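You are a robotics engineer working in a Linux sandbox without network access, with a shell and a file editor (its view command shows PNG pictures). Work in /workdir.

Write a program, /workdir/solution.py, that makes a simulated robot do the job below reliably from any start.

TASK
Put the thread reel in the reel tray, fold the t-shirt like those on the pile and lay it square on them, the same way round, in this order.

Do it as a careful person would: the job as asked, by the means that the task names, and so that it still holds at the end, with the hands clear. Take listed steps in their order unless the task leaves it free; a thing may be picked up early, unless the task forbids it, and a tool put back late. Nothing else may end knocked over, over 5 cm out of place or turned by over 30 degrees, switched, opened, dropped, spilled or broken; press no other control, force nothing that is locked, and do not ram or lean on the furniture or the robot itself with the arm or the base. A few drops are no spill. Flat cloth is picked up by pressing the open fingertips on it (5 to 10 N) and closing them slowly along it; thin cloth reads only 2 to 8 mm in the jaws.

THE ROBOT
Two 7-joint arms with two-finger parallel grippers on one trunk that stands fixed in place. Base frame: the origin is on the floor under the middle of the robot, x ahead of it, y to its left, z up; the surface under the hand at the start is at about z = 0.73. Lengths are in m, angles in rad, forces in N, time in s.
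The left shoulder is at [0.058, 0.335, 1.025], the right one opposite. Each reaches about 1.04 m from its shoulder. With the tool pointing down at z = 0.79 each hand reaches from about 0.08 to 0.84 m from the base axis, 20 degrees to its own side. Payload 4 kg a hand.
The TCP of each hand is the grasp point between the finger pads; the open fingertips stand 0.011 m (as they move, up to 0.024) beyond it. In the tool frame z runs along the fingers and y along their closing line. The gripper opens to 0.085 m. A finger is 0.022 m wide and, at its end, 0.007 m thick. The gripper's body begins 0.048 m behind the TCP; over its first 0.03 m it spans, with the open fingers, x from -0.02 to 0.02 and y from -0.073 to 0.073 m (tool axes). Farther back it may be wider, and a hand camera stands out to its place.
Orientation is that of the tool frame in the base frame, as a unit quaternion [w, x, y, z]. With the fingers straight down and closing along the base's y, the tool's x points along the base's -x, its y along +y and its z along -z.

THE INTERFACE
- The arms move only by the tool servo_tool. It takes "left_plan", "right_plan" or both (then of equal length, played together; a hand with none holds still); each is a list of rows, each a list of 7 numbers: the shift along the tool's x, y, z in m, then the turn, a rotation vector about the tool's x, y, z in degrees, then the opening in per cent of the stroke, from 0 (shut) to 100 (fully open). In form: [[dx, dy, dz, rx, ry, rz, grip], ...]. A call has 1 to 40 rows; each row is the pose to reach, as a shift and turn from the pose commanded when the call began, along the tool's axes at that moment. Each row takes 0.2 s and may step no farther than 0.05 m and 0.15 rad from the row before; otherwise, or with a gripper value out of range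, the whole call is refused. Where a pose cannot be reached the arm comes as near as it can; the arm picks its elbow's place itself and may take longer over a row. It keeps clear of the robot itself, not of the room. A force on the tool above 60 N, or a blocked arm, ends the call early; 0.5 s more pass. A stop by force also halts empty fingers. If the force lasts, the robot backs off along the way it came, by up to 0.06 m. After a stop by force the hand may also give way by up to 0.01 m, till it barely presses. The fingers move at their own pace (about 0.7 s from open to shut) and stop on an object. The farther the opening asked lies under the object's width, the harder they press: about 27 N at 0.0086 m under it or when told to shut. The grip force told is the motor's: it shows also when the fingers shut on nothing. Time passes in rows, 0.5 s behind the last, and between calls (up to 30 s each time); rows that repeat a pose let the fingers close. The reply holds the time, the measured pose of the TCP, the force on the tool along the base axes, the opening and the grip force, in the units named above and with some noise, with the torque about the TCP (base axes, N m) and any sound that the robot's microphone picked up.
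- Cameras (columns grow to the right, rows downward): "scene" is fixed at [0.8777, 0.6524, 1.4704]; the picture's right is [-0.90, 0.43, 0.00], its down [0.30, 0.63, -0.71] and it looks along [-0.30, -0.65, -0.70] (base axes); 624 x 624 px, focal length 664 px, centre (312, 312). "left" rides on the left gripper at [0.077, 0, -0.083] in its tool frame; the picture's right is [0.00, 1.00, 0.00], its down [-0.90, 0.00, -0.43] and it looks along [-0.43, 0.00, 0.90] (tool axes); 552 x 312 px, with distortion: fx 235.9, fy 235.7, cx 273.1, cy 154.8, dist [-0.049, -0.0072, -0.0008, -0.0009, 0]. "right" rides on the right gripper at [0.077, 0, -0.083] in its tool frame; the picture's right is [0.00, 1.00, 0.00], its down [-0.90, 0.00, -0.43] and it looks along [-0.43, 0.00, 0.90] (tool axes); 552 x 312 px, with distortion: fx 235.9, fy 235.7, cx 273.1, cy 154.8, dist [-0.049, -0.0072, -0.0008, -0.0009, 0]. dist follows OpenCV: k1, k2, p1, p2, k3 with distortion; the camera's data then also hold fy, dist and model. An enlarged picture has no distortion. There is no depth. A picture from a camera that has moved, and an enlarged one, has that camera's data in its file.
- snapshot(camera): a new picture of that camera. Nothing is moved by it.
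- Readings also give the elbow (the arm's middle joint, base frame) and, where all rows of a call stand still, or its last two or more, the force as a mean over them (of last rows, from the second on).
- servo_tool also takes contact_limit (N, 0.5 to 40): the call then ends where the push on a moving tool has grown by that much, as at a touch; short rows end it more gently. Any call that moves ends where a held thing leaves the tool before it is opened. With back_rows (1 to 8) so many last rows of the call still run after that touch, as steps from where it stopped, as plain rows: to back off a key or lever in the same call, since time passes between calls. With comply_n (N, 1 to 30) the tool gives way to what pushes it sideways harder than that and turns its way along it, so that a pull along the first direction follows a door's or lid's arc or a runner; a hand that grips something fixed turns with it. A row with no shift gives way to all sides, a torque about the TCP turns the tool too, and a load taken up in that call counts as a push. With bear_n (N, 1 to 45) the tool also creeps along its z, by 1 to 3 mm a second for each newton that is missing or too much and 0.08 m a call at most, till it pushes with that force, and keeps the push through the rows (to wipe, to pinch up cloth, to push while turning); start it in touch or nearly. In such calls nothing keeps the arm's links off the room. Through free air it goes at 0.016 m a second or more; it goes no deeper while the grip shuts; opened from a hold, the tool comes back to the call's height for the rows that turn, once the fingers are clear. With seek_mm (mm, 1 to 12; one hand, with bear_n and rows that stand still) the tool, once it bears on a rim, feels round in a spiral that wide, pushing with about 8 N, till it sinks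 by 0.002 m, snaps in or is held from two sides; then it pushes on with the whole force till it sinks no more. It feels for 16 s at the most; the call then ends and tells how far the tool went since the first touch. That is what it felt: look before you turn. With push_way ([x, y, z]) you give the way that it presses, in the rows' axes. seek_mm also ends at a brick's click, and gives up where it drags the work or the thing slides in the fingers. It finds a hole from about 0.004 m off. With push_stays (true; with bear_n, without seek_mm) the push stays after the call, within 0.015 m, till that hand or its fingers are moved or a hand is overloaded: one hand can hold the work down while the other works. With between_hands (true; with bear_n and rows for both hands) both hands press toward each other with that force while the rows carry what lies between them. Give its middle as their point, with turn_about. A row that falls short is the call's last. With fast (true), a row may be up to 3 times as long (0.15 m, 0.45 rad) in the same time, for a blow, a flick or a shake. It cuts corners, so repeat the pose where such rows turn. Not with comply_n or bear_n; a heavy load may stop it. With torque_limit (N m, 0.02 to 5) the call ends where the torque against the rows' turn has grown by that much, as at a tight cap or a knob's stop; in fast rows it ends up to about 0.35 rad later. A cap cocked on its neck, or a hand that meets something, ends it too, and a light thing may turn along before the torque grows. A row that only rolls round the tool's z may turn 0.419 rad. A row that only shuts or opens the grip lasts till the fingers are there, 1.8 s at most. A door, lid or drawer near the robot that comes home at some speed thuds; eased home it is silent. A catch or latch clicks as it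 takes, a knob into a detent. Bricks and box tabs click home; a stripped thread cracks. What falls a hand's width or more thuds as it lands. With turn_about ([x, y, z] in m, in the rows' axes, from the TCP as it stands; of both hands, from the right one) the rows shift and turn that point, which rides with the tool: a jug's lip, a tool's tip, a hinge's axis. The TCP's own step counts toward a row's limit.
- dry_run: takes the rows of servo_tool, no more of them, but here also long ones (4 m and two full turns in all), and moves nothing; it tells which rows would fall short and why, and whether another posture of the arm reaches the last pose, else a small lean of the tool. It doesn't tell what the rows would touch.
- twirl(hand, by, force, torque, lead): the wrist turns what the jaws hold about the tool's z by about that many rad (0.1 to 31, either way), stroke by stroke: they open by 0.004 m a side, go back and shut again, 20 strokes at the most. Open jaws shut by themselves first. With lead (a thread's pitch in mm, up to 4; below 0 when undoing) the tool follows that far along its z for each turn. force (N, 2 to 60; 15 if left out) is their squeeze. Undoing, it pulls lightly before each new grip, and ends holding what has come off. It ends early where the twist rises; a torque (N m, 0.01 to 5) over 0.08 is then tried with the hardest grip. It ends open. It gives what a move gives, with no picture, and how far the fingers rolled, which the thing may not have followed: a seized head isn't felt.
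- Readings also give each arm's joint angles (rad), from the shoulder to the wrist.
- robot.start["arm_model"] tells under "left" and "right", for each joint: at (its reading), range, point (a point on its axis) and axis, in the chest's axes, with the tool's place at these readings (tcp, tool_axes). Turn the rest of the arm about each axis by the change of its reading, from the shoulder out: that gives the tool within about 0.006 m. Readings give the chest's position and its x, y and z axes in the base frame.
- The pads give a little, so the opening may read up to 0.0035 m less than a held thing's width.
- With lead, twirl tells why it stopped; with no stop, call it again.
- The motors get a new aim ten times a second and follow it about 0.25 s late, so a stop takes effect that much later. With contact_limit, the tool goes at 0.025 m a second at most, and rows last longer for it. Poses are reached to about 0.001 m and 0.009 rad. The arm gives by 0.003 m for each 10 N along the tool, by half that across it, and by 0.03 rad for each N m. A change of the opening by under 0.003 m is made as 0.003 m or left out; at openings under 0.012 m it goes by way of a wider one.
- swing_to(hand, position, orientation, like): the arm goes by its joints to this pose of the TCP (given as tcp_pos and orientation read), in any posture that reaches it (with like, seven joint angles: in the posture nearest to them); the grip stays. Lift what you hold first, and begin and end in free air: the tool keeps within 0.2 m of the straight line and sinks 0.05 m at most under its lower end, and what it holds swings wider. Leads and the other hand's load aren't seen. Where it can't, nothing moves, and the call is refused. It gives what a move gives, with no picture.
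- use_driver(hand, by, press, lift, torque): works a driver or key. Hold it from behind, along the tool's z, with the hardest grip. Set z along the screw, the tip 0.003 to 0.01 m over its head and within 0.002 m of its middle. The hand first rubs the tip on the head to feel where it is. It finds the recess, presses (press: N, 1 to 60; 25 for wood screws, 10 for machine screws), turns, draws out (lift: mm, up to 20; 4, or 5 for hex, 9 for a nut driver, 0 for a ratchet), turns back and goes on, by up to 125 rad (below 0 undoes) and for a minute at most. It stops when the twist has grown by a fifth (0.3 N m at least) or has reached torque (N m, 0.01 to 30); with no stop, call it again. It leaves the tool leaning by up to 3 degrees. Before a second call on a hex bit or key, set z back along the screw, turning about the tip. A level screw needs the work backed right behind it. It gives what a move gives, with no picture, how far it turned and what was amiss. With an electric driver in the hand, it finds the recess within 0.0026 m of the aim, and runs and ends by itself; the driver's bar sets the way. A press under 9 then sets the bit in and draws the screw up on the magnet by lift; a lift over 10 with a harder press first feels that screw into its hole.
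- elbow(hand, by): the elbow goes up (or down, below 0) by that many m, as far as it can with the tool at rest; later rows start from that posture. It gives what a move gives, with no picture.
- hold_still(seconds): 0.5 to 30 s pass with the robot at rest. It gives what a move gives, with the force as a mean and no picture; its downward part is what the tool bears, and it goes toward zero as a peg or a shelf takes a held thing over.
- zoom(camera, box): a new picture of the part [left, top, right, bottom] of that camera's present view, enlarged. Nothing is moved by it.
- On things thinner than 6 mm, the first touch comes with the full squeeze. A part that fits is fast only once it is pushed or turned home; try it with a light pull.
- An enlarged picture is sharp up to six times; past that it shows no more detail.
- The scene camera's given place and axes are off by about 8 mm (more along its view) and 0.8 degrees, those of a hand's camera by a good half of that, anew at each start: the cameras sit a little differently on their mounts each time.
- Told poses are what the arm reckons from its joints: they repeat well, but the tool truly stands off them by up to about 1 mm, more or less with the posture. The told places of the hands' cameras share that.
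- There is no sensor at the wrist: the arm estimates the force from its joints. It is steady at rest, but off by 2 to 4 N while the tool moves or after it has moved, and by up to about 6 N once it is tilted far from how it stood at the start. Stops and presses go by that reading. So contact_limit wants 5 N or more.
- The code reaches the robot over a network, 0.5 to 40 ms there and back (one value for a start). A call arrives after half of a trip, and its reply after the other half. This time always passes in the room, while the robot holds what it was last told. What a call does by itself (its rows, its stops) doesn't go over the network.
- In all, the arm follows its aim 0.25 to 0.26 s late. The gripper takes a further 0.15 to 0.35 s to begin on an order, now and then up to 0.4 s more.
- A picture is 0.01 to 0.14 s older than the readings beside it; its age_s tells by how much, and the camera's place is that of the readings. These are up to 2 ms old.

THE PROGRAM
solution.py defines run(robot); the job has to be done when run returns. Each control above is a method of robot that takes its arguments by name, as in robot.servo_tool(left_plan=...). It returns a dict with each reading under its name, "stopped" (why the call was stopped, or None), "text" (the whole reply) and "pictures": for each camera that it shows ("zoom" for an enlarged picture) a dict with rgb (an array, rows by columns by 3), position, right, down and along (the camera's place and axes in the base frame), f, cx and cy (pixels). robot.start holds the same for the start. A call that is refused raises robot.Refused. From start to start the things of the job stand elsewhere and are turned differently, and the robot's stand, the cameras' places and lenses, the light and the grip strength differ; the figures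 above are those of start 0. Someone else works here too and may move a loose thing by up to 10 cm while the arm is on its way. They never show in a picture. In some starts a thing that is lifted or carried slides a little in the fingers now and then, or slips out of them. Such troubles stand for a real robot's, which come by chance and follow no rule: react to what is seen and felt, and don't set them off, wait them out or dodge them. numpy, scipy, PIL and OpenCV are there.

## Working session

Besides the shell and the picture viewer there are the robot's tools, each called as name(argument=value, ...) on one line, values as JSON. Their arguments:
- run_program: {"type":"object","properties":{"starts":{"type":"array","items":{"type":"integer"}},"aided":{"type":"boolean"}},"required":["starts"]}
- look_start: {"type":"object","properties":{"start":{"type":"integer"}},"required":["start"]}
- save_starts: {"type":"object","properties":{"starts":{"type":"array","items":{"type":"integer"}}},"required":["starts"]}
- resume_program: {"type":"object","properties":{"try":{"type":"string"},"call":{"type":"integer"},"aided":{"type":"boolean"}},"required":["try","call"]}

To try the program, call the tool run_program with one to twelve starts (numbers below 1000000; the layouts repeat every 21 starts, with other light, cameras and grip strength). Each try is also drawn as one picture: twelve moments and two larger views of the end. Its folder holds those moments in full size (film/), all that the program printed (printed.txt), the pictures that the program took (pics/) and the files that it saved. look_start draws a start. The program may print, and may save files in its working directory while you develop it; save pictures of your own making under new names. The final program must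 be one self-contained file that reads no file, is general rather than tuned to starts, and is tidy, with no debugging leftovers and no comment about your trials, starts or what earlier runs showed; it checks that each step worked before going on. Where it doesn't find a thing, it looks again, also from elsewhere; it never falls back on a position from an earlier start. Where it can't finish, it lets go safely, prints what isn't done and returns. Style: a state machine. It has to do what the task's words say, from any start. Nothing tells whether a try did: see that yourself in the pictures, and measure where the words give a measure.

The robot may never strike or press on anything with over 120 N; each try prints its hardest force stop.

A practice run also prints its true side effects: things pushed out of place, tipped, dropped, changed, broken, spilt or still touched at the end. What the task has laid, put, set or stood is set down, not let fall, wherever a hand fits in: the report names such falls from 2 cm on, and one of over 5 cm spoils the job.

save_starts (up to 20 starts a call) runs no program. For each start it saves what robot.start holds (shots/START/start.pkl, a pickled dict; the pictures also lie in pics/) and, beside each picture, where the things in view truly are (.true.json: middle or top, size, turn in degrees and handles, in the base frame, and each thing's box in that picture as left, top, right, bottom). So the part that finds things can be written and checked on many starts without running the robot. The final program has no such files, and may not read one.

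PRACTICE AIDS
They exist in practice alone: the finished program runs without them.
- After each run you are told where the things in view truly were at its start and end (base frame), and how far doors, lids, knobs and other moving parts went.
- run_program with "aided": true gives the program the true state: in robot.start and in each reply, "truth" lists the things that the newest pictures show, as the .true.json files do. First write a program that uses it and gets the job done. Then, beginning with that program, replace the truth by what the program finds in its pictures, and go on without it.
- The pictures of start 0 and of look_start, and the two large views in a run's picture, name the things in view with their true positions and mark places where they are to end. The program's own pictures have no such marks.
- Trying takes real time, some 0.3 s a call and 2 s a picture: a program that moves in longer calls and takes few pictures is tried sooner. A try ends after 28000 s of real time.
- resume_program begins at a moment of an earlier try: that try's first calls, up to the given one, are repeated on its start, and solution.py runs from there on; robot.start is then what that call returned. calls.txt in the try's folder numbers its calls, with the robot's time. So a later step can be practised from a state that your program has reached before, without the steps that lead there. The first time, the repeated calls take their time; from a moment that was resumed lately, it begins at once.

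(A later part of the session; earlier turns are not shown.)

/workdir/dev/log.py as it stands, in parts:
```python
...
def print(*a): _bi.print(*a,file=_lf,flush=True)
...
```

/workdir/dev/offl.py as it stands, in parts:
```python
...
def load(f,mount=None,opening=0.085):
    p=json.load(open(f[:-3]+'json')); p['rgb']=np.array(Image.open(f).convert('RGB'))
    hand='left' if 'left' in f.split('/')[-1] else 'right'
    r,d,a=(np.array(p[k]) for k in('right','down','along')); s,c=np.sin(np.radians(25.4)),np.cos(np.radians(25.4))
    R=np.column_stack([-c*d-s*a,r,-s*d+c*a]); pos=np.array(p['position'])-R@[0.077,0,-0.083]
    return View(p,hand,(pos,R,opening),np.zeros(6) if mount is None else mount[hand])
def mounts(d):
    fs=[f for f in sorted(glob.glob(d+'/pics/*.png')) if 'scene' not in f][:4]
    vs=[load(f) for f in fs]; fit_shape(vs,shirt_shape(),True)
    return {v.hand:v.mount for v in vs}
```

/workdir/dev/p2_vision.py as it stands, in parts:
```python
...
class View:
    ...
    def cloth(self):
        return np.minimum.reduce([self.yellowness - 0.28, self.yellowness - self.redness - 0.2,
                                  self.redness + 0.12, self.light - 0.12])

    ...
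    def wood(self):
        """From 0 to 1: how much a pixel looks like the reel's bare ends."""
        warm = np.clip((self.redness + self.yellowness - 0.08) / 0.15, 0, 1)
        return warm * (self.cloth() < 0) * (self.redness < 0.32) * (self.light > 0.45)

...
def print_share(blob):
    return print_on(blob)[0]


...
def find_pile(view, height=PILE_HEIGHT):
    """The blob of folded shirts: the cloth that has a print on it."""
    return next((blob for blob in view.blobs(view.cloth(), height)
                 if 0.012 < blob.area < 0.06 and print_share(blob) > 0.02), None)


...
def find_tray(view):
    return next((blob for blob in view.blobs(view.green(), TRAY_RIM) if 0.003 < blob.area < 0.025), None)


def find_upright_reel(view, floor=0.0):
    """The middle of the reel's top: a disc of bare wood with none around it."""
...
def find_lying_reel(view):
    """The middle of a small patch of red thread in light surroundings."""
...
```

run_program(starts=[88,91,92,93,94,96,97,99,102,123457,456791,987655], aided=false)

```text
start 88: the program ran to its end; ended at 188 s after 77 calls; force stops 0; side effects: none; picture: runs/040_start88/film.png
truly, at the start (base frame, m): thread reel middle [0.728, 0.343, 0.751], turned -120.0 degrees; reel tray top [0.761, -0.196, 0.734], turned -68.0 degrees; yellow t-shirt middle [0.553, 0.117, 0.732], its own corners (two of the hem, then the upper outer ends) [[0.368, -0.015, 0.732], [0.373, 0.254, 0.735], [0.644, 0.325, 0.733], [0.637, -0.094, 0.733]], the middle of its top edge [0.713, 0.114, 0.732], 100% lying open; folded yellow t-shirt middle [0.49, -0.229, 0.76], turned -90.0 degrees; folded yellow t-shirt middle [0.487, -0.239, 0.74], turned -92.0 degrees; reel tray middle [0.761, -0.196, 0.741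], turned -68.0 degrees
truly, at the end (base frame, m): thread reel middle [0.76, -0.197, 0.755], turned -158.0 degrees; reel tray top [0.761, -0.196, 0.734], turned -68.0 degrees; yellow t-shirt middle [0.485, -0.229, 0.781], its own corners (two of the hem, then the upper outer ends) [[0.571, -0.208, 0.781], [0.569, -0.253, 0.78], [0.5, -0.191, 0.781], [0.494, -0.262, 0.783]], the middle of its top edge [0.566, -0.228, 0.776], 28% lying open; folded yellow t-shirt middle [0.49, -0.229, 0.76], turned -90.0 degrees; folded yellow t-shirt middle [0.487, -0.239, 0.74], turned -92.0 degrees; reel tray middle [0.761, -0.196, 0.741], turned -68.0 degrees

start 91: the program ran to its end; ended at 193 s after 77 calls; force stops 0; side effects: none; picture: runs/040_start91/film.png
truly, at the start (base frame, m): thread reel middle [0.655, 0.389, 0.751], turned 171.0 degrees; reel tray top [0.763, -0.219, 0.734], turned -106.0 degrees; yellow t-shirt middle [0.628, 0.162, 0.732], its own corners (two of the hem, then the upper outer ends) [[0.447, 0.025, 0.732], [0.444, 0.294, 0.735], [0.713, 0.372, 0.733], [0.717, -0.046, 0.733]], the middle of its top edge [0.788, 0.164, 0.732], 100% lying open; folded yellow t-shirt middle [0.568, -0.185, 0.76], turned -78.0 degrees; folded yellow t-shirt middle [0.568, -0.188, 0.74], turned -81.0 degrees
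truly, at the end (base frame, m): thread reel middle [0.762, -0.217, 0.755], turned 129.0 degrees; reel tray top [0.763, -0.219, 0.734], turned -106.0 degrees; yellow t-shirt middle [0.564, -0.179, 0.781], its own corners (two of the hem, then the upper outer ends) [[0.644, -0.137, 0.781], [0.645, -0.192, 0.78], [0.585, -0.149, 0.778], [0.584, -0.21, 0.783]], the middle of its top edge [0.646, -0.168, 0.778], 28% lying open; folded yellow t-shirt middle [0.568, -0.185, 0.76], turned -78.0 degrees; folded yellow t-shirt middle [0.568, -0.188, 0.74], turned -81.0 degrees; reel tray middle [0.763, -0.219, 0.741], turned -106.0 degrees

start 92: the program ran to its end; ended at 194 s after 77 calls; force stops 0; side effects: none; picture: runs/040_start92/film.png
truly, at the start (base frame, m): thread reel middle [0.497, 0.279, 0.751], turned -117.0 degrees; reel tray top [0.768, -0.257, 0.734], turned -114.0 degrees; yellow t-shirt middle [0.5, 0.008, 0.732], its own corners (two of the hem, then the upper outer ends) [[0.318, -0.128, 0.732], [0.317, 0.141, 0.735], [0.586, 0.218, 0.733], [0.589, -0.2, 0.733]], the middle of its top edge [0.66, 0.009, 0.732], 100% lying open; folded yellow t-shirt middle [0.51, -0.329, 0.76], turned -94.0 degrees; folded yellow t-shirt middle [0.506, -0.341, 0.74], turned -97.0 degrees; reel tray middle [0.768, -0.257, 0.741], turned -114.0 degrees
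truly, at the end (base frame, m): thread reel middle [0.766, -0.257, 0.755], turned -165.0 degrees; reel tray top [0.768, -0.257, 0.734], turned -114.0 degrees; yellow t-shirt middle [0.495, -0.327, 0.781], its own corners (two of the hem, then the upper outer ends) [[0.582, -0.301, 0.78], [0.562, -0.347, 0.779], [0.521, -0.29, 0.78], [0.507, -0.36, 0.784]], the middle of its top edge [0.581, -0.33, 0.778], 29% lying open; folded yellow t-shirt middle [0.51, -0.329, 0.76], turned -94.0 degrees; folded yellow t-shirt middle [0.506, -0.341, 0.74], turned -97.0 degrees; reel tray middle [0.768, -0.257, 0.741], turned -114.0 degrees

start 93: the program ran to its end; ended at 192 s after 81 calls; force stops 0; side effects: none; picture: runs/040_start93/film.png
truly, at the start (base frame, m): thread reel middle [0.73, 0.382, 0.751], turned -82.0 degrees; reel tray top [0.746, -0.232, 0.734], turned -111.0 degrees; yellow t-shirt middle [0.582, 0.06, 0.732], its own corners (two of the hem, then the upper outer ends) [[0.396, -0.07, 0.732], [0.403, 0.199, 0.735], [0.675, 0.266, 0.733], [0.663, -0.152, 0.733]], the middle of its top edge [0.742, 0.055, 0.732], 100% lying open; folded yellow t-shirt middle [0.508, -0.269, 0.76], turned -105.0 degrees; folded yellow t-shirt middle [0.502, -0.285, 0.74], turned -108.0 degrees; reel tray middle [0.746, -0.232, 0.741], turned -111.0 degrees
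truly, at the end (base frame, m): thread reel middle [0.744, -0.233, 0.755], turned -123.0 degrees; reel tray top [0.746, -0.232, 0.734], turned -111.0 degrees; yellow t-shirt middle [0.493, -0.265, 0.782], its own corners (two of the hem, then the upper outer ends) [[0.579, -0.269, 0.78], [0.559, -0.302, 0.779], [0.521, -0.231, 0.78], [0.498, -0.297, 0.783]], the middle of its top edge [0.571, -0.288, 0.777], 28% lying open; folded yellow t-shirt middle [0.508, -0.269, 0.76], turned -105.0 degrees; folded yellow t-shirt middle [0.502, -0.285, 0.74], turned -108.0 degrees; reel tray middle [0.746, -0.232, 0.741], turned -111.0 degrees

start 94: the program ran to its end; ended at 196 s after 77 calls; force stops 0; side effects: none; picture: runs/040_start94/film.png
truly, at the start (base frame, m): thread reel middle [0.555, 0.255, 0.751], turned -90.0 degrees; reel tray top [0.736, -0.347, 0.734], turned -69.0 degrees; yellow t-shirt middle [0.62, -0.037, 0.732], its own corners (two of the hem, then the upper outer ends) [[0.437, -0.171, 0.732], [0.438, 0.098, 0.735], [0.708, 0.172, 0.733], [0.707, -0.246, 0.733]], the middle of its top edge [0.78, -0.037, 0.732], 100% lying open; folded yellow t-shirt middle [0.476, -0.368, 0.76], turned -90.0 degrees; folded yellow t-shirt middle [0.473, -0.378, 0.74], turned -92.0 degrees; reel tray middle [0.736, -0.347, 0.741], turned -69.0 degrees
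truly, at the end (base frame, m): thread reel middle [0.736, -0.349, 0.755], turned -142.0 degrees; reel tray top [0.736, -0.347, 0.734], turned -69.0 degrees; yellow t-shirt middle [0.465, -0.365, 0.781], its own corners (two of the hem, then the upper outer ends) [[0.552, -0.341, 0.781], [0.537, -0.386, 0.779], [0.491, -0.327, 0.78], [0.478, -0.399, 0.784]], the middle of its top edge [0.549, -0.371, 0.778], 27% lying open; folded yellow t-shirt middle [0.476, -0.368, 0.76], turned -90.0 degrees; folded yellow t-shirt middle [0.473, -0.378, 0.74], turned -92.0 degrees; reel tray middle [0.736, -0.347, 0.741], turned -69.0 degrees

start 96: the program ran to its end; ended at 188 s after 77 calls; force stops 0; side effects: none; picture: runs/040_start96/film.png
truly, at the start (base frame, m): thread reel middle [0.697, 0.264, 0.751], turned -77.0 degrees; reel tray top [0.765, -0.26, 0.734], turned -57.0 degrees; yellow t-shirt middle [0.558, 0.01, 0.732], its own corners (two of the hem, then the upper outer ends) [[0.379, -0.13, 0.732], [0.372, 0.139, 0.735], [0.639, 0.221, 0.733], [0.651, -0.197, 0.733]], the middle of its top edge [0.718, 0.014, 0.732], 100% lying open; folded yellow t-shirt middle [0.554, -0.326, 0.76], turned -95.0 degrees; folded yellow t-shirt middle [0.55, -0.339, 0.74], turned -97.0 degrees; reel tray middle [0.765, -0.26, 0.741], turned -57.0 degrees
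truly, at the end (base frame, m): thread reel middle [0.765, -0.26, 0.755], turned -114.0 degrees; reel tray top [0.765, -0.26, 0.734], turned -57.0 degrees; yellow t-shirt middle [0.548, -0.322, 0.782], its own corners (two of the hem, then the upper outer ends) [[0.631, -0.318, 0.78], [0.622, -0.354, 0.78], [0.577, -0.288, 0.781], [0.549, -0.351, 0.782]], the middle of its top edge [0.627, -0.337, 0.776], 28% lying open; folded yellow t-shirt middle [0.554, -0.326, 0.76], turned -95.0 degrees; folded yellow t-shirt middle [0.55, -0.339, 0.74], turned -97.0 degrees; reel tray middle [0.765, -0.26, 0.741], turned -57.0 degrees

start 97: the program ran to its end; ended at 189 s after 81 calls; force stops 0; side effects: none; picture: runs/040_start97/film.png
truly, at the start (base frame, m): thread reel middle [0.72, 0.295, 0.751], turned -6.0 degrees; reel tray top [0.706, -0.118, 0.734], turned -115.0 degrees; yellow t-shirt middle [0.516, 0.14, 0.732], its own corners (two of the hem, then the upper outer ends) [[0.333, 0.005, 0.732], [0.334, 0.274, 0.735], [0.604, 0.349, 0.733], [0.603, -0.069, 0.733]], the middle of its top edge [0.676, 0.14, 0.732], 100% lying open; folded yellow t-shirt middle [0.448, -0.153, 0.76], turned -90.0 degrees; folded yellow t-shirt middle [0.445, -0.163, 0.74], turned -93.0 degrees; reel tray middle [0.706, -0.118, 0.741], turned -115.0 degrees
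truly, at the end (base frame, m): thread reel middle [0.706, -0.116, 0.755], turned -40.0 degrees; reel tray top [0.707, -0.119, 0.734], turned -115.0 degrees; yellow t-shirt middle [0.435, -0.15, 0.781], its own corners (two of the hem, then the upper outer ends) [[0.517, -0.115, 0.781], [0.515, -0.18, 0.78], [0.455, -0.117, 0.778], [0.449, -0.18, 0.783]], the middle of its top edge [0.518, -0.155, 0.778], 28% lying open; folded yellow t-shirt middle [0.448, -0.153, 0.76], turned -90.0 degrees; folded yellow t-shirt middle [0.445, -0.163, 0.74], turned -93.0 degrees; reel tray middle [0.707, -0.119, 0.741], turned -115.0 degrees

start 99: the program ran to its end; ended at 190 s after 77 calls; force stops 0; side effects: none; picture: runs/040_start99/film.png
truly, at the start (base frame, m): thread reel middle [0.523, 0.304, 0.751], turned 66.0 degrees; reel tray top [0.725, -0.153, 0.734], turned -96.0 degrees; yellow t-shirt middle [0.566, 0.09, 0.732], its own corners (two of the hem, then the upper outer ends) [[0.383, -0.045, 0.732], [0.384, 0.224, 0.735], [0.653, 0.299, 0.733], [0.653, -0.119, 0.733]], the middle of its top edge [0.726, 0.09, 0.732], 100% lying open; folded yellow t-shirt middle [0.493, -0.236, 0.76], turned -84.0 degrees; folded yellow t-shirt middle [0.493, -0.242, 0.74], turned -87.0 degrees; reel tray middle [0.725, -0.153, 0.741], turned -96.0 degrees
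truly, at the end (base frame, m): thread reel middle [0.724, -0.153, 0.755], turned 27.0 degrees; reel tray top [0.725, -0.153, 0.734], turned -96.0 degrees; yellow t-shirt middle [0.488, -0.236, 0.781], its own corners (two of the hem, then the upper outer ends) [[0.571, -0.2, 0.781], [0.564, -0.243, 0.78], [0.506, -0.203, 0.779], [0.507, -0.267, 0.784]], the middle of its top edge [0.569, -0.228, 0.782], 28% lying open; folded yellow t-shirt middle [0.493, -0.236, 0.76], turned -84.0 degrees; folded yellow t-shirt middle [0.493, -0.242, 0.74], turned -87.0 degrees; reel tray middle [0.725, -0.153, 0.741], turned -96.0 degrees

start 102: the program ran to its end; ended at 191 s after 77 calls; force stops 0; side effects: none; picture: runs/040_start102/film.png
truly, at the start (base frame, m): thread reel middle [0.514, 0.198, 0.751], turned -167.0 degrees; reel tray top [0.761, -0.265, 0.734], turned -76.0 degrees; yellow t-shirt middle [0.559, 0.017, 0.732], its own corners (two of the hem, then the upper outer ends) [[0.387, -0.13, 0.732], [0.367, 0.138, 0.735], [0.631, 0.232, 0.733], [0.661, -0.185, 0.733]], the middle of its top edge [0.719, 0.029, 0.732], 100% lying open; folded yellow t-shirt middle [0.544, -0.329, 0.76], turned -105.0 degrees; folded yellow t-shirt middle [0.539, -0.344, 0.74], turned -107.0 degrees; reel tray middle [0.761, -0.265, 0.741], turned -76.0 degrees
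truly, at the end (base frame, m): thread reel middle [0.76, -0.265, 0.755], turned 149.0 degrees; reel tray top [0.761, -0.265, 0.734], turned -76.0 degrees; yellow t-shirt middle [0.545, -0.332, 0.781], its own corners (two of the hem, then the upper outer ends) [[0.639, -0.325, 0.785], [0.627, -0.369, 0.779], [0.567, -0.304, 0.78], [0.545, -0.366, 0.783]], the middle of its top edge [0.621, -0.347, 0.776], 28% lying open; folded yellow t-shirt middle [0.544, -0.329, 0.76], turned -105.0 degrees; folded yellow t-shirt middle [0.539, -0.344, 0.74], turned -107.0 degrees; reel tray middle [0.761, -0.265, 0.741], turned -76.0 degrees

start 123457: the program ran to its end; ended at 144 s after 56 calls; force stops 0; side effects: none; picture: runs/040_start123457/film.png
truly, at the start (base frame, m): thread reel middle [0.543, 0.332, 0.751], turned 78.0 degrees; reel tray top [0.672, -0.291, 0.734], turned -55.0 degrees; yellow t-shirt middle [0.56, 0.075, 0.732], its own corners (two of the hem, then the upper outer ends) [[0.389, -0.074, 0.732], [0.367, 0.194, 0.735], [0.63, 0.291, 0.733], [0.664, -0.126, 0.733]], the middle of its top edge [0.72, 0.088, 0.732], 100% lying open; folded yellow t-shirt middle [0.439, -0.241, 0.76], turned -85.0 degrees; folded yellow t-shirt middle [0.439, -0.248, 0.74], turned -88.0 degrees; reel tray middle [0.672, -0.291, 0.741], turned -55.0 degrees
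truly, at the end (base frame, m): thread reel middle [0.543, 0.332, 0.751], turned 78.0 degrees; reel tray top [0.672, -0.291, 0.734], turned -55.0 degrees; yellow t-shirt middle [0.56, 0.075, 0.732], its own corners (two of the hem, then the upper outer ends) [[0.389, -0.074, 0.732], [0.367, 0.194, 0.735], [0.63, 0.291, 0.733], [0.664, -0.126, 0.733]], the middle of its top edge [0.72, 0.088, 0.732], 100% lying open; folded yellow t-shirt middle [0.439, -0.241, 0.76], turned -85.0 degrees; folded yellow t-shirt middle [0.439, -0.248, 0.74], turned -88.0 degrees; reel tray middle [0.672, -0.291, 0.741], turned -55.0 degrees
Not done: put the reel in its tray; fold the shirt; lay the shirt square on the pile

start 456791: the program ran to its end; ended at 189 s after 77 calls; force stops 0; side effects: none; picture: runs/040_start456791/film.png
truly, at the start (base frame, m): thread reel middle [0.534, 0.456, 0.751], turned 99.0 degrees; reel tray top [0.695, -0.164, 0.734], turned -78.0 degrees; yellow t-shirt middle [0.521, 0.137, 0.732], its own corners (two of the hem, then the upper outer ends) [[0.328, 0.018, 0.732], [0.351, 0.286, 0.735], [0.626, 0.337, 0.733], [0.59, -0.079, 0.733]], the middle of its top edge [0.681, 0.123, 0.732], 100% lying open; folded yellow t-shirt middle [0.444, -0.233, 0.76], turned -80.0 degrees; folded yellow t-shirt middle [0.444, -0.236, 0.74], turned -83.0 degrees; reel tray middle [0.695, -0.164, 0.741], turned -78.0 degrees
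truly, at the end (base frame, m): thread reel middle [0.696, -0.165, 0.755], turned 46.0 degrees; reel tray top [0.695, -0.164, 0.734], turned -78.0 degrees; yellow t-shirt middle [0.428, -0.23, 0.781], its own corners (two of the hem, then the upper outer ends) [[0.507, -0.19, 0.781], [0.504, -0.231, 0.779], [0.445, -0.192, 0.779], [0.442, -0.266, 0.783]], the middle of its top edge [0.511, -0.222, 0.779], 28% lying open; folded yellow t-shirt middle [0.444, -0.233, 0.76], turned -80.0 degrees; folded yellow t-shirt middle [0.444, -0.236, 0.74], turned -83.0 degrees; reel tray middle [0.695, -0.164, 0.741], turned -78.0 degrees

start 987655: the program ran to its end; ended at 188 s after 77 calls; force stops 0; side effects: none; picture: runs/040_start987655/film.png
truly, at the start (base frame, m): thread reel middle [0.728, 0.343, 0.751], turned -120.0 degrees; reel tray top [0.761, -0.196, 0.734], turned -68.0 degrees; yellow t-shirt middle [0.553, 0.117, 0.732], its own corners (two of the hem, then the upper outer ends) [[0.368, -0.015, 0.732], [0.373, 0.254, 0.735], [0.644, 0.324, 0.733], [0.637, -0.094, 0.733]], the middle of its top edge [0.713, 0.114, 0.732], 100% lying open; folded yellow t-shirt middle [0.49, -0.229, 0.76], turned -90.0 degrees; folded yellow t-shirt middle [0.487, -0.239, 0.74], turned -92.0 degrees; reel tray middle [0.761, -0.196, 0.741], turned -68.0 degrees
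truly, at the end (base frame, m): thread reel middle [0.761, -0.195, 0.755], turned -159.0 degrees; reel tray top [0.761, -0.196, 0.734], turned -68.0 degrees; yellow t-shirt middle [0.477, -0.226, 0.781], its own corners (two of the hem, then the upper outer ends) [[0.556, -0.196, 0.785], [0.558, -0.248, 0.78], [0.499, -0.193, 0.778], [0.49, -0.257, 0.783]], the middle of its top edge [0.559, -0.231, 0.778], 29% lying open; folded yellow t-shirt middle [0.49, -0.229, 0.76], turned -90.0 degrees; folded yellow t-shirt middle [0.487, -0.239, 0.74], turned -92.0 degrees; reel tray middle [0.761, -0.196, 0.741], turned -68.0 degrees
```

```bash
cd /workdir/runs/040_start123457; cat printed.txt; cut -c1-60 calls.txt | head -24 | paste - - -; ls pics | grep png | tr '\n' ' '
python3 - <<'E'
from PIL import Image, ImageDraw
import glob
fs=[f for f in sorted(glob.glob('pics/*.png')) if 'scene' not in f][:9]
W=Image.new('RGB',(552*3,312*3))
for i,f in enumerate(fs):
    t=Image.open(f).convert('RGB'); ImageDraw.Draw(t).text((3,3),f,fill=(255,0,255)); W.paste(t,(i%3*552,i//3*312))
W.save('/workdir/pics/s.jpg',quality=90)
E
cat /workdir/dev/offl.py
```

```text
Not done: put the reel in its tray; fold the shirt; lay the shirt square on the pile
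1 6.0 s servo_tool	2 6.0 s snapshot	3 6.0 s snapshot
4 10.4 s servo_tool	5 14.6 s servo_tool	6 14.6 s snapshot
7 15.3 s servo_tool	8 19.8 s servo_tool	9 23.6 s servo_tool
10 23.7 s snapshot	11 27.3 s servo_tool	12 32.2 s servo_tool
13 32.3 s snapshot	14 33.0 s servo_tool	15 38.1 s servo_tool
16 42.0 s servo_tool	17 42.0 s snapshot	18 44.9 s servo_tool
19 50.6 s servo_tool	20 50.6 s snapshot	21 52.1 s servo_tool
22 57.2 s servo_tool	23 60.3 s servo_tool	24 60.3 s snapshot
000_left.png 000_right.png 000_scene.png 003_left.png 004_right.png 008_right.png 013_left.png 017_right.png 023_left.png 028_right.png 033_left.png 037_right.png 043_left.png 047_right.png 052_left.png 056_right.png 062_left.png 066_right.png 071_left.png import sys,glob,json,numpy as np
from PIL import Image
G={}
exec(open('p1_motion.py').read()+open('p2_vision.py').read()+open('p3_job.py').read(),globals())
def load(f,mount=None,opening=0.085):
    p=json.load(open(f[:-3]+'json')); p['rgb']=np.array(Image.open(f).convert('RGB'))
    hand='left' if 'left' in f.split('/')[-1] else 'right'
    r,d,a=(np.array(p[k]) for k in('right','down','along')); s,c=np.sin(np.radians(25.4)),np.cos(np.radians(25.4))
    R=np.column_stack([-c*d-s*a,r,-s*d+c*a]); pos=np.array(p['position'])-R@[0.077,0,-0.083]
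    return View(p,hand,(pos,R,opening),np.zeros(6) if mount is None else mount[hand])
def mounts(d):
    fs=[f for f in sorted(glob.glob(d+'/pics/*.png')) if 'scene' not in f][:4]
    vs=[load(f) for f in fs]; fit_shape(vs,shirt_shape(),True)
    return {v.hand:v.mount for v in vs}
```

View /workdir/pics/s.jpg

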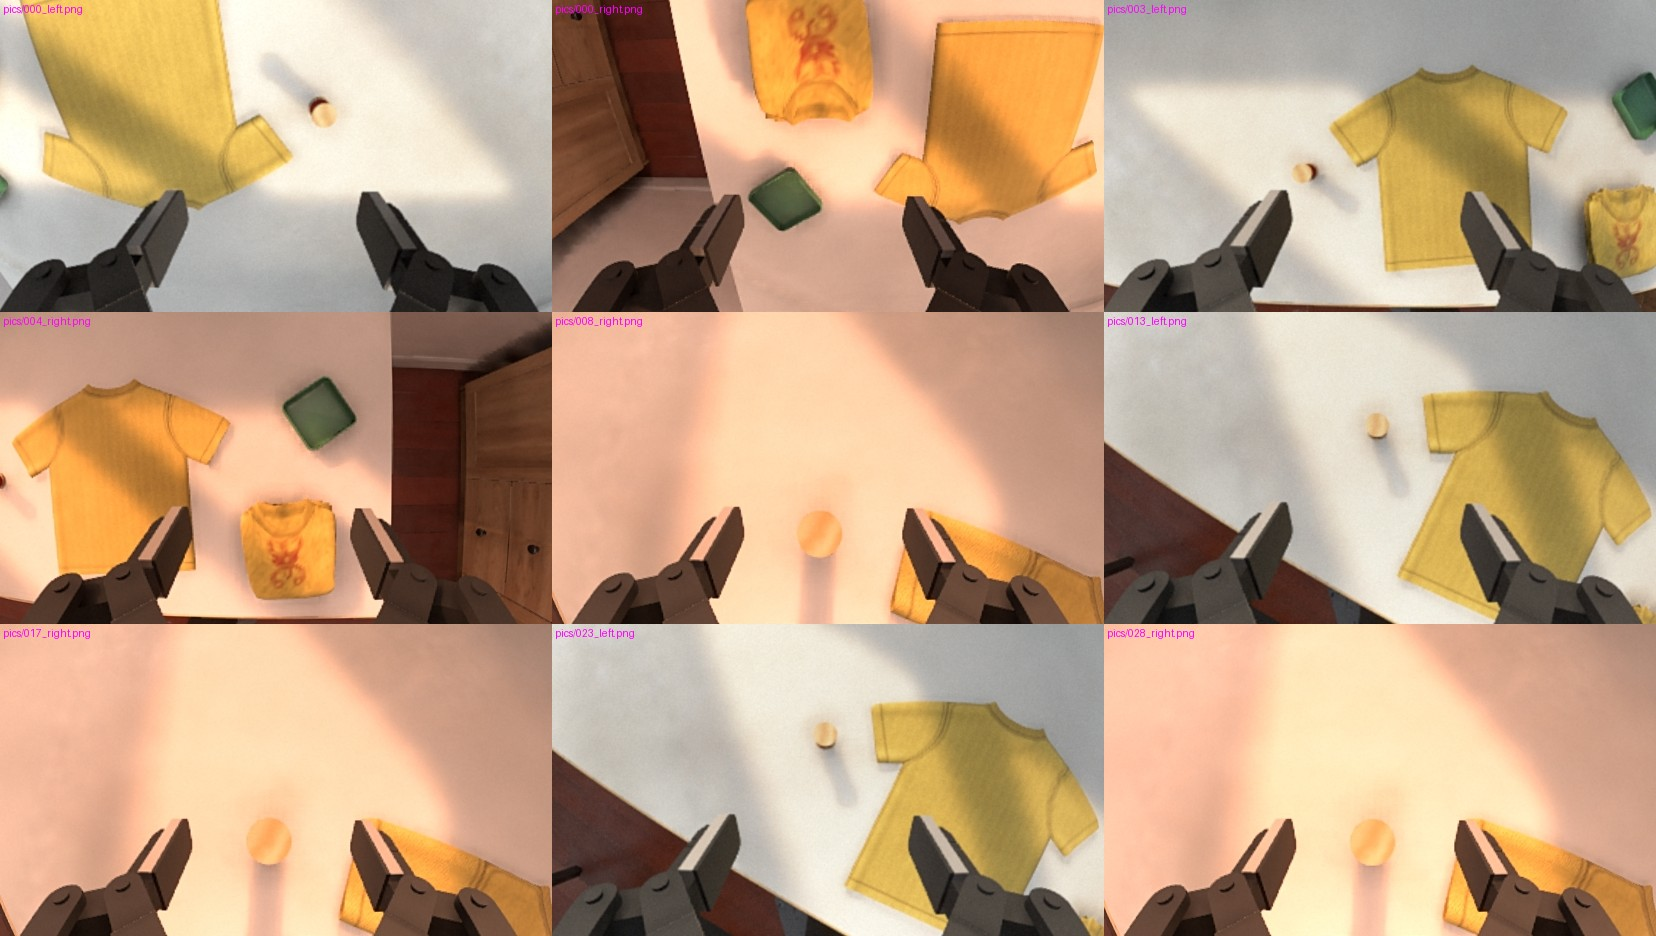

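```bash
cd /workdir/dev; cat > t7.py <<'E'
exec(open('offl.py').read())
d='/workdir/runs/040_start123457'; m=mounts(d)
for f,pts in (('008_right',[(267,222),(255,230),(275,215),(267,170),(220,222),(267,270),(420,265),(100,100)]),('013_left',[(273,113),(240,113)]),('004_right',[(120,130),(80,220),(290,205),(287,240),(320,100),(220,220),(220,50)])):
    v=load(f'{d}/pics/{f}.png',m); print(f,find_upright_reel(v),find_lying_reel(v), find_tray(v) is not None, find_pile(v) and print_share(find_pile(v)))
    for x,y in pts: print('  ',(x,y),v.picture['rgb'][y,x],'red %.2f yel %.2f light %.2f cloth %.2f wood %.2f'%tuple(a[y,x] for a in (v.redness,v.yellowness,v.light,v.cloth(),v.wood())))
E
python3 t7.py; ls /workdir/shots | wc -l; ls /workdir/shots | tr '\n' ' '; ls /workdir/dev; nproc
```

```text
008_right None None False None
   (267, 222) [255 169  95] red 0.15 yel 0.38 light 0.91 cloth 0.03 wood 0.00
   (255, 230) [255 169  93] red 0.15 yel 0.40 light 0.91 cloth 0.06 wood 0.00
   (275, 215) [254 178 105] red 0.09 yel 0.33 light 0.96 cloth 0.04 wood 0.00
   (267, 170) [255 209 163] red -0.06 yel 0.06 light 1.12 cloth -0.22 wood 0.00
   (220, 222) [253 211 166] red -0.08 yel 0.06 light 1.13 cloth -0.22 wood 0.00
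   (267, 270) [219 169 146] red -0.00 yel -0.03 light 0.91 cloth -0.31 wood 0.00
   (420, 265) [110  77  61] red 0.07 yel 0.04 light 0.43 cloth -0.24 wood 0.00
   (100, 100) [235 179 150] red 0.01 yel -0.01 light 0.97 cloth -0.29 wood 0.00
013_left [0.544 0.33 ] None False None
   (273, 113) [220 173 116] red 0.21 yel 0.34 light 0.90 cloth -0.07 wood 1.00
   (240, 113) [235 228 212] red 0.01 yel 0.02 light 1.16 cloth -0.26 wood 0.00
004_right None None True 0.08689689564892158
   (120, 130) [188 125  54] red 0.16 yel 0.65 light 0.82 cloth 0.28 wood 0.00
   (80, 220) [255 176  75] red 0.13 yel 0.68 light 1.13 cloth 0.25 wood 0.00
   (290, 205) [249 157  62] red 0.21 yel 0.76 light 1.01 cloth 0.33 wood 0.00
   (287, 240) [225 109  47] red 0.46 yel 0.66 light 0.72 cloth 0.00 wood 0.00
   (320, 100) [ 96 101  74] red -0.29 yel 0.14 light 0.66 cloth -0.17 wood 0.00
   (220, 220) [218 170 146] red 0.00 yel 0.00 light 1.10 cloth -0.28 wood 0.00
   (220, 50) [190 150 128] red -0.01 yel 0.00 light 0.97 cloth -0.28 wood 0.00
20
0 1 10 11 12 13 14 15 16 17 18 19 2 3 4 5 6 7 8 9 col.py
dev.sh
e1.py
e2.py
e3.py
e4.py
e5.py
ends.py
ends2.py
hem.py
last.py
lib.py
log.py
mk.sh
off.py
offl.py
p1_motion.py
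p2_vision.py
p3_job.py
p3_old_foldgrip.py
p3_v2.py
p3_v3.py
s81_80.pkl
s81_88.pkl
sheet.py
solution_035.py
solution_039.py
summ.sh
t1.py
t2.py
t3.py
t4.py
t5.py
t6.py
t7.py
truth.py
vis.py
x1.py
x10.py
x2.py
x3.py
x4.py
x5.py
x6.py
x7.py
x8.py
x9.py
2
```

save_starts(starts=[200001,200002,200003,200004,200005,200006,200007,200008,200009,200010,200011,200012,200013,200014,200015,200016,200017,200018,200019,123457])

```text
shots/200001: start.pkl, pics/000_scene.true.json, pics/000_right.true.json, pics/000_left.true.json
shots/200002: start.pkl, pics/000_scene.true.json, pics/000_right.true.json, pics/000_left.true.json
shots/200003: start.pkl, pics/000_scene.true.json, pics/000_right.true.json, pics/000_left.true.json
shots/200004: start.pkl, pics/000_scene.true.json, pics/000_right.true.json, pics/000_left.true.json
shots/200005: start.pkl, pics/000_scene.true.json, pics/000_right.true.json, pics/000_left.true.json
shots/200006: start.pkl, pics/000_scene.true.json, pics/000_right.true.json, pics/000_left.true.json
shots/200007: start.pkl, pics/000_scene.true.json, pics/000_right.true.json, pics/000_left.true.json
shots/200008: start.pkl, pics/000_scene.true.json, pics/000_right.true.json, pics/000_left.true.json
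shots/200009: start.pkl, pics/000_scene.true.json, pics/000_right.true.json, pics/000_left.true.json
shots/200010: start.pkl, pics/000_scene.true.json, pics/000_right.true.json, pics/000_left.true.json
shots/200011: start.pkl, pics/000_scene.true.json, pics/000_right.true.json, pics/000_left.true.json
shots/200012: start.pkl, pics/000_scene.true.json, pics/000_right.true.json, pics/000_left.true.json
shots/200013: start.pkl, pics/000_scene.true.json, pics/000_right.true.json, pics/000_left.true.json
shots/200014: start.pkl, pics/000_scene.true.json, pics/000_right.true.json, pics/000_left.true.json
shots/200015: start.pkl, pics/000_scene.true.json, pics/000_right.true.json, pics/000_left.true.json
shots/200016: start.pkl, pics/000_scene.true.json, pics/000_right.true.json, pics/000_left.true.json
shots/200017: start.pkl, pics/000_scene.true.json, pics/000_right.true.json, pics/000_left.true.json
shots/200018: start.pkl, pics/000_scene.true.json, pics/000_right.true.json, pics/000_left.true.json
shots/200019: start.pkl, pics/000_scene.true.json, pics/000_right.true.json, pics/000_left.true.json
shots/123457: start.pkl, pics/000_scene.true.json, pics/000_right.true.json, pics/000_left.true.json
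```

```bash
cd /workdir; ls shots/200001 shots/200001/pics; python3 -c "
import json;print(json.dumps(json.load(open('shots/200001/pics/000_left.true.json')))[:900])"; cat dev/t5.py | head -40; ls runs | wc -l
```

```text
shots/200001:
pics
start.pkl

shots/200001/pics:
000_left.json
000_left.png
000_left.true.json
000_right.json
000_right.png
000_right.true.json
000_scene.json
000_scene.png
000_scene.true.json
{"time_s": 0.0, "things": [{"name": "thread reel", "centre": [0.514, 0.198, 0.751], "size": [0.032, 0.032, 0.042], "yaw": -167.0, "tilt": 0, "foot_top_z": [0.73, 0.772], "box": [275, 88, 298, 116]}, {"name": "reel tray", "top": [0.761, -0.265, 0.734], "size": [0.094, 0.094], "yaw": -76.0}, {"name": "yellow t-shirt", "centre": [0.559, 0.017, 0.732], "corners": [[0.661, -0.185, 0.733], [0.631, 0.232, 0.733], [0.367, 0.138, 0.735], [0.387, -0.13, 0.732]], "top_z": 0.739, "own_corners": [[0.387, -0.13, 0.732], [0.367, 0.138, 0.735], [0.631, 0.232, 0.733], [0.661, -0.185, 0.733]], "lies_open": 1.0, "neck": [0.719, 0.029, 0.732], "box": [49, -15, 307, 211]}, {"name": "folded yellow t-shirt", "centre": [0.544, -0.329, 0.76], "size": [0.163, 0.178, 0.02], "yaw": -105.0, "tilt": 0, "foot_top_z": [0.75, 0.77], "box": [-55, 62, 22, 176]}, {"name": "folded yellow t-shirt", "centre": [0.539, -0.344, 
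exec(open('offl.py').read())
import pickle
d='/workdir/runs/035_start81'; m=mounts(d)
pile=fit_box(find_pile(load(d+'/pics/105_right.png',m)))
for n,h in (('077',0),('088',-180),('107',-180)):
    b=find_packet(load(d+f'/pics/{n}_right.png',m),np.array([.55,0])); pk=squared_to_fold(fit_box(b,h),b); print(pk)
print(pile)
enc=lambda v: ('F',v.x,v.y,v.heading) if isinstance(v,Frame) else ('B',enc(v.frame),v.length,v.width) if isinstance(v,Box) else v
sc=json.load(open(d+'/pics/000_scene.json'))
st=dict(mount=m,pile=enc(pile),packet=enc(pk),tray=np.array([.761,-.265]),steps_done=2)
pickle.dump(('lift_packet',st,{h:(UP,pk.frame.heading+180+220*SIDE[h],UP,0.0) for h in HANDS},sc),open('s81_88.pkl','wb'))
pickle.dump(('check_packet',st,{h:(UP,180*SIDE[h],UP,0.085) for h in HANDS},sc),open('s81_80.pkl','wb'))
153
```

save_starts(starts=[200020,200021,200022,200023,200024,200025,200026,200027,200028,200029,200030,200031,200032,200033,200034,200035,200036,200037,200038,200039])

```text
shots/200020: start.pkl, pics/000_scene.true.json, pics/000_right.true.json, pics/000_left.true.json
shots/200021: start.pkl, pics/000_scene.true.json, pics/000_right.true.json, pics/000_left.true.json
shots/200022: start.pkl, pics/000_scene.true.json, pics/000_right.true.json, pics/000_left.true.json
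shots/200023: start.pkl, pics/000_scene.true.json, pics/000_right.true.json, pics/000_left.true.json
shots/200024: start.pkl, pics/000_scene.true.json, pics/000_right.true.json, pics/000_left.true.json
shots/200025: start.pkl, pics/000_scene.true.json, pics/000_right.true.json, pics/000_left.true.json
shots/200026: start.pkl, pics/000_scene.true.json, pics/000_right.true.json, pics/000_left.true.json
shots/200027: start.pkl, pics/000_scene.true.json, pics/000_right.true.json, pics/000_left.true.json
shots/200028: start.pkl, pics/000_scene.true.json, pics/000_right.true.json, pics/000_left.true.json
shots/200029: start.pkl, pics/000_scene.true.json, pics/000_right.true.json, pics/000_left.true.json
shots/200030: start.pkl, pics/000_scene.true.json, pics/000_right.true.json, pics/000_left.true.json
shots/200031: start.pkl, pics/000_scene.true.json, pics/000_right.true.json, pics/000_left.true.json
shots/200032: start.pkl, pics/000_scene.true.json, pics/000_right.true.json, pics/000_left.true.json
shots/200033: start.pkl, pics/000_scene.true.json, pics/000_right.true.json, pics/000_left.true.json
shots/200034: start.pkl, pics/000_scene.true.json, pics/000_right.true.json, pics/000_left.true.json
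shots/200035: start.pkl, pics/000_scene.true.json, pics/000_right.true.json, pics/000_left.true.json
shots/200036: start.pkl, pics/000_scene.true.json, pics/000_right.true.json, pics/000_left.true.json
shots/200037: start.pkl, pics/000_scene.true.json, pics/000_right.true.json, pics/000_left.true.json
shots/200038: start.pkl, pics/000_scene.true.json, pics/000_right.true.json, pics/000_left.true.json
shots/200039: start.pkl, pics/000_scene.true.json, pics/000_right.true.json, pics/000_left.true.json
```

save_starts(starts=[200040,200041,200042,200043,200044,200045,200046,200047,200048,200049,200050,200051,200052,200053,200054,200055,200056,200057,200058,200059])

```text
shots/200040: start.pkl, pics/000_scene.true.json, pics/000_right.true.json, pics/000_left.true.json
shots/200041: start.pkl, pics/000_scene.true.json, pics/000_right.true.json, pics/000_left.true.json
shots/200042: start.pkl, pics/000_scene.true.json, pics/000_right.true.json, pics/000_left.true.json
shots/200043: start.pkl, pics/000_scene.true.json, pics/000_right.true.json, pics/000_left.true.json
shots/200044: start.pkl, pics/000_scene.true.json, pics/000_right.true.json, pics/000_left.true.json
shots/200045: start.pkl, pics/000_scene.true.json, pics/000_right.true.json, pics/000_left.true.json
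shots/200046: start.pkl, pics/000_scene.true.json, pics/000_right.true.json, pics/000_left.true.json
shots/200047: start.pkl, pics/000_scene.true.json, pics/000_right.true.json, pics/000_left.true.json
shots/200048: start.pkl, pics/000_scene.true.json, pics/000_right.true.json, pics/000_left.true.json
shots/200049: start.pkl, pics/000_scene.true.json, pics/000_right.true.json, pics/000_left.true.json
shots/200050: start.pkl, pics/000_scene.true.json, pics/000_right.true.json, pics/000_left.true.json
shots/200051: start.pkl, pics/000_scene.true.json, pics/000_right.true.json, pics/000_left.true.json
shots/200052: start.pkl, pics/000_scene.true.json, pics/000_right.true.json, pics/000_left.true.json
shots/200053: start.pkl, pics/000_scene.true.json, pics/000_right.true.json, pics/000_left.true.json
shots/200054: start.pkl, pics/000_scene.true.json, pics/000_right.true.json, pics/000_left.true.json
shots/200055: start.pkl, pics/000_scene.true.json, pics/000_right.true.json, pics/000_left.true.json
shots/200056: start.pkl, pics/000_scene.true.json, pics/000_right.true.json, pics/000_left.true.json
shots/200057: start.pkl, pics/000_scene.true.json, pics/000_right.true.json, pics/000_left.true.json
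shots/200058: start.pkl, pics/000_scene.true.json, pics/000_right.true.json, pics/000_left.true.json
shots/200059: start.pkl, pics/000_scene.true.json, pics/000_right.true.json, pics/000_left.true.json
```

save_starts(starts=[200060,200061,200062,200063,200064,200065,200066,200067,200068,200069,200070,200071,200072,200073,200074,200075,200076,200077,200078,200079])

```text
shots/200060: start.pkl, pics/000_scene.true.json, pics/000_right.true.json, pics/000_left.true.json
shots/200061: start.pkl, pics/000_scene.true.json, pics/000_right.true.json, pics/000_left.true.json
shots/200062: start.pkl, pics/000_scene.true.json, pics/000_right.true.json, pics/000_left.true.json
shots/200063: start.pkl, pics/000_scene.true.json, pics/000_right.true.json, pics/000_left.true.json
shots/200064: start.pkl, pics/000_scene.true.json, pics/000_right.true.json, pics/000_left.true.json
shots/200065: start.pkl, pics/000_scene.true.json, pics/000_right.true.json, pics/000_left.true.json
shots/200066: start.pkl, pics/000_scene.true.json, pics/000_right.true.json, pics/000_left.true.json
shots/200067: start.pkl, pics/000_scene.true.json, pics/000_right.true.json, pics/000_left.true.json
shots/200068: start.pkl, pics/000_scene.true.json, pics/000_right.true.json, pics/000_left.true.json
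shots/200069: start.pkl, pics/000_scene.true.json, pics/000_right.true.json, pics/000_left.true.json
shots/200070: start.pkl, pics/000_scene.true.json, pics/000_right.true.json, pics/000_left.true.json
shots/200071: start.pkl, pics/000_scene.true.json, pics/000_right.true.json, pics/000_left.true.json
shots/200072: start.pkl, pics/000_scene.true.json, pics/000_right.true.json, pics/000_left.true.json
shots/200073: start.pkl, pics/000_scene.true.json, pics/000_right.true.json, pics/000_left.true.json
shots/200074: start.pkl, pics/000_scene.true.json, pics/000_right.true.json, pics/000_left.true.json
shots/200075: start.pkl, pics/000_scene.true.json, pics/000_right.true.json, pics/000_left.true.json
shots/200076: start.pkl, pics/000_scene.true.json, pics/000_right.true.json, pics/000_left.true.json
shots/200077: start.pkl, pics/000_scene.true.json, pics/000_right.true.json, pics/000_left.true.json
shots/200078: start.pkl, pics/000_scene.true.json, pics/000_right.true.json, pics/000_left.true.json
shots/200079: start.pkl, pics/000_scene.true.json, pics/000_right.true.json, pics/000_left.true.json
```

save_starts(starts=[200080,200081,200082,200083,200084,200085,200086,200087,200088,200089,200090,200091,200092,200093,200094,200095,200096,200097,200098,200099])

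```text
shots/200080: start.pkl, pics/000_scene.true.json, pics/000_right.true.json, pics/000_left.true.json
shots/200081: start.pkl, pics/000_scene.true.json, pics/000_right.true.json, pics/000_left.true.json
shots/200082: start.pkl, pics/000_scene.true.json, pics/000_right.true.json, pics/000_left.true.json
shots/200083: start.pkl, pics/000_scene.true.json, pics/000_right.true.json, pics/000_left.true.json
shots/200084: start.pkl, pics/000_scene.true.json, pics/000_right.true.json, pics/000_left.true.json
shots/200085: start.pkl, pics/000_scene.true.json, pics/000_right.true.json, pics/000_left.true.json
shots/200086: start.pkl, pics/000_scene.true.json, pics/000_right.true.json, pics/000_left.true.json
shots/200087: start.pkl, pics/000_scene.true.json, pics/000_right.true.json, pics/000_left.true.json
shots/200088: start.pkl, pics/000_scene.true.json, pics/000_right.true.json, pics/000_left.true.json
shots/200089: start.pkl, pics/000_scene.true.json, pics/000_right.true.json, pics/000_left.true.json
shots/200090: start.pkl, pics/000_scene.true.json, pics/000_right.true.json, pics/000_left.true.json
shots/200091: start.pkl, pics/000_scene.true.json, pics/000_right.true.json, pics/000_left.true.json
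shots/200092: start.pkl, pics/000_scene.true.json, pics/000_right.true.json, pics/000_left.true.json
shots/200093: start.pkl, pics/000_scene.true.json, pics/000_right.true.json, pics/000_left.true.json
shots/200094: start.pkl, pics/000_scene.true.json, pics/000_right.true.json, pics/000_left.true.json
shots/200095: start.pkl, pics/000_scene.true.json, pics/000_right.true.json, pics/000_left.true.json
shots/200096: start.pkl, pics/000_scene.true.json, pics/000_right.true.json, pics/000_left.true.json
shots/200097: start.pkl, pics/000_scene.true.json, pics/000_right.true.json, pics/000_left.true.json
shots/200098: start.pkl, pics/000_scene.true.json, pics/000_right.true.json, pics/000_left.true.json
shots/200099: start.pkl, pics/000_scene.true.json, pics/000_right.true.json, pics/000_left.true.json
```

save_starts(starts=[200100,200101,200102,200103,200104,200105,200106,200107,200108,200109,200110,200111,200112,200113,200114,200115,200116,200117,200118,200119])

```text
shots/200100: start.pkl, pics/000_scene.true.json, pics/000_right.true.json, pics/000_left.true.json
shots/200101: start.pkl, pics/000_scene.true.json, pics/000_right.true.json, pics/000_left.true.json
shots/200102: start.pkl, pics/000_scene.true.json, pics/000_right.true.json, pics/000_left.true.json
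shots/200103: start.pkl, pics/000_scene.true.json, pics/000_right.true.json, pics/000_left.true.json
shots/200104: start.pkl, pics/000_scene.true.json, pics/000_right.true.json, pics/000_left.true.json
shots/200105: start.pkl, pics/000_scene.true.json, pics/000_right.true.json, pics/000_left.true.json
shots/200106: start.pkl, pics/000_scene.true.json, pics/000_right.true.json, pics/000_left.true.json
shots/200107: start.pkl, pics/000_scene.true.json, pics/000_right.true.json, pics/000_left.true.json
shots/200108: start.pkl, pics/000_scene.true.json, pics/000_right.true.json, pics/000_left.true.json
shots/200109: start.pkl, pics/000_scene.true.json, pics/000_right.true.json, pics/000_left.true.json
shots/200110: start.pkl, pics/000_scene.true.json, pics/000_right.true.json, pics/000_left.true.json
shots/200111: start.pkl, pics/000_scene.true.json, pics/000_right.true.json, pics/000_left.true.json
shots/200112: start.pkl, pics/000_scene.true.json, pics/000_right.true.json, pics/000_left.true.json
shots/200113: start.pkl, pics/000_scene.true.json, pics/000_right.true.json, pics/000_left.true.json
shots/200114: start.pkl, pics/000_scene.true.json, pics/000_right.true.json, pics/000_left.true.json
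shots/200115: start.pkl, pics/000_scene.true.json, pics/000_right.true.json, pics/000_left.true.json
shots/200116: start.pkl, pics/000_scene.true.json, pics/000_right.true.json, pics/000_left.true.json
shots/200117: start.pkl, pics/000_scene.true.json, pics/000_right.true.json, pics/000_left.true.json
shots/200118: start.pkl, pics/000_scene.true.json, pics/000_right.true.json, pics/000_left.true.json
shots/200119: start.pkl, pics/000_scene.true.json, pics/000_right.true.json, pics/000_left.true.json
```

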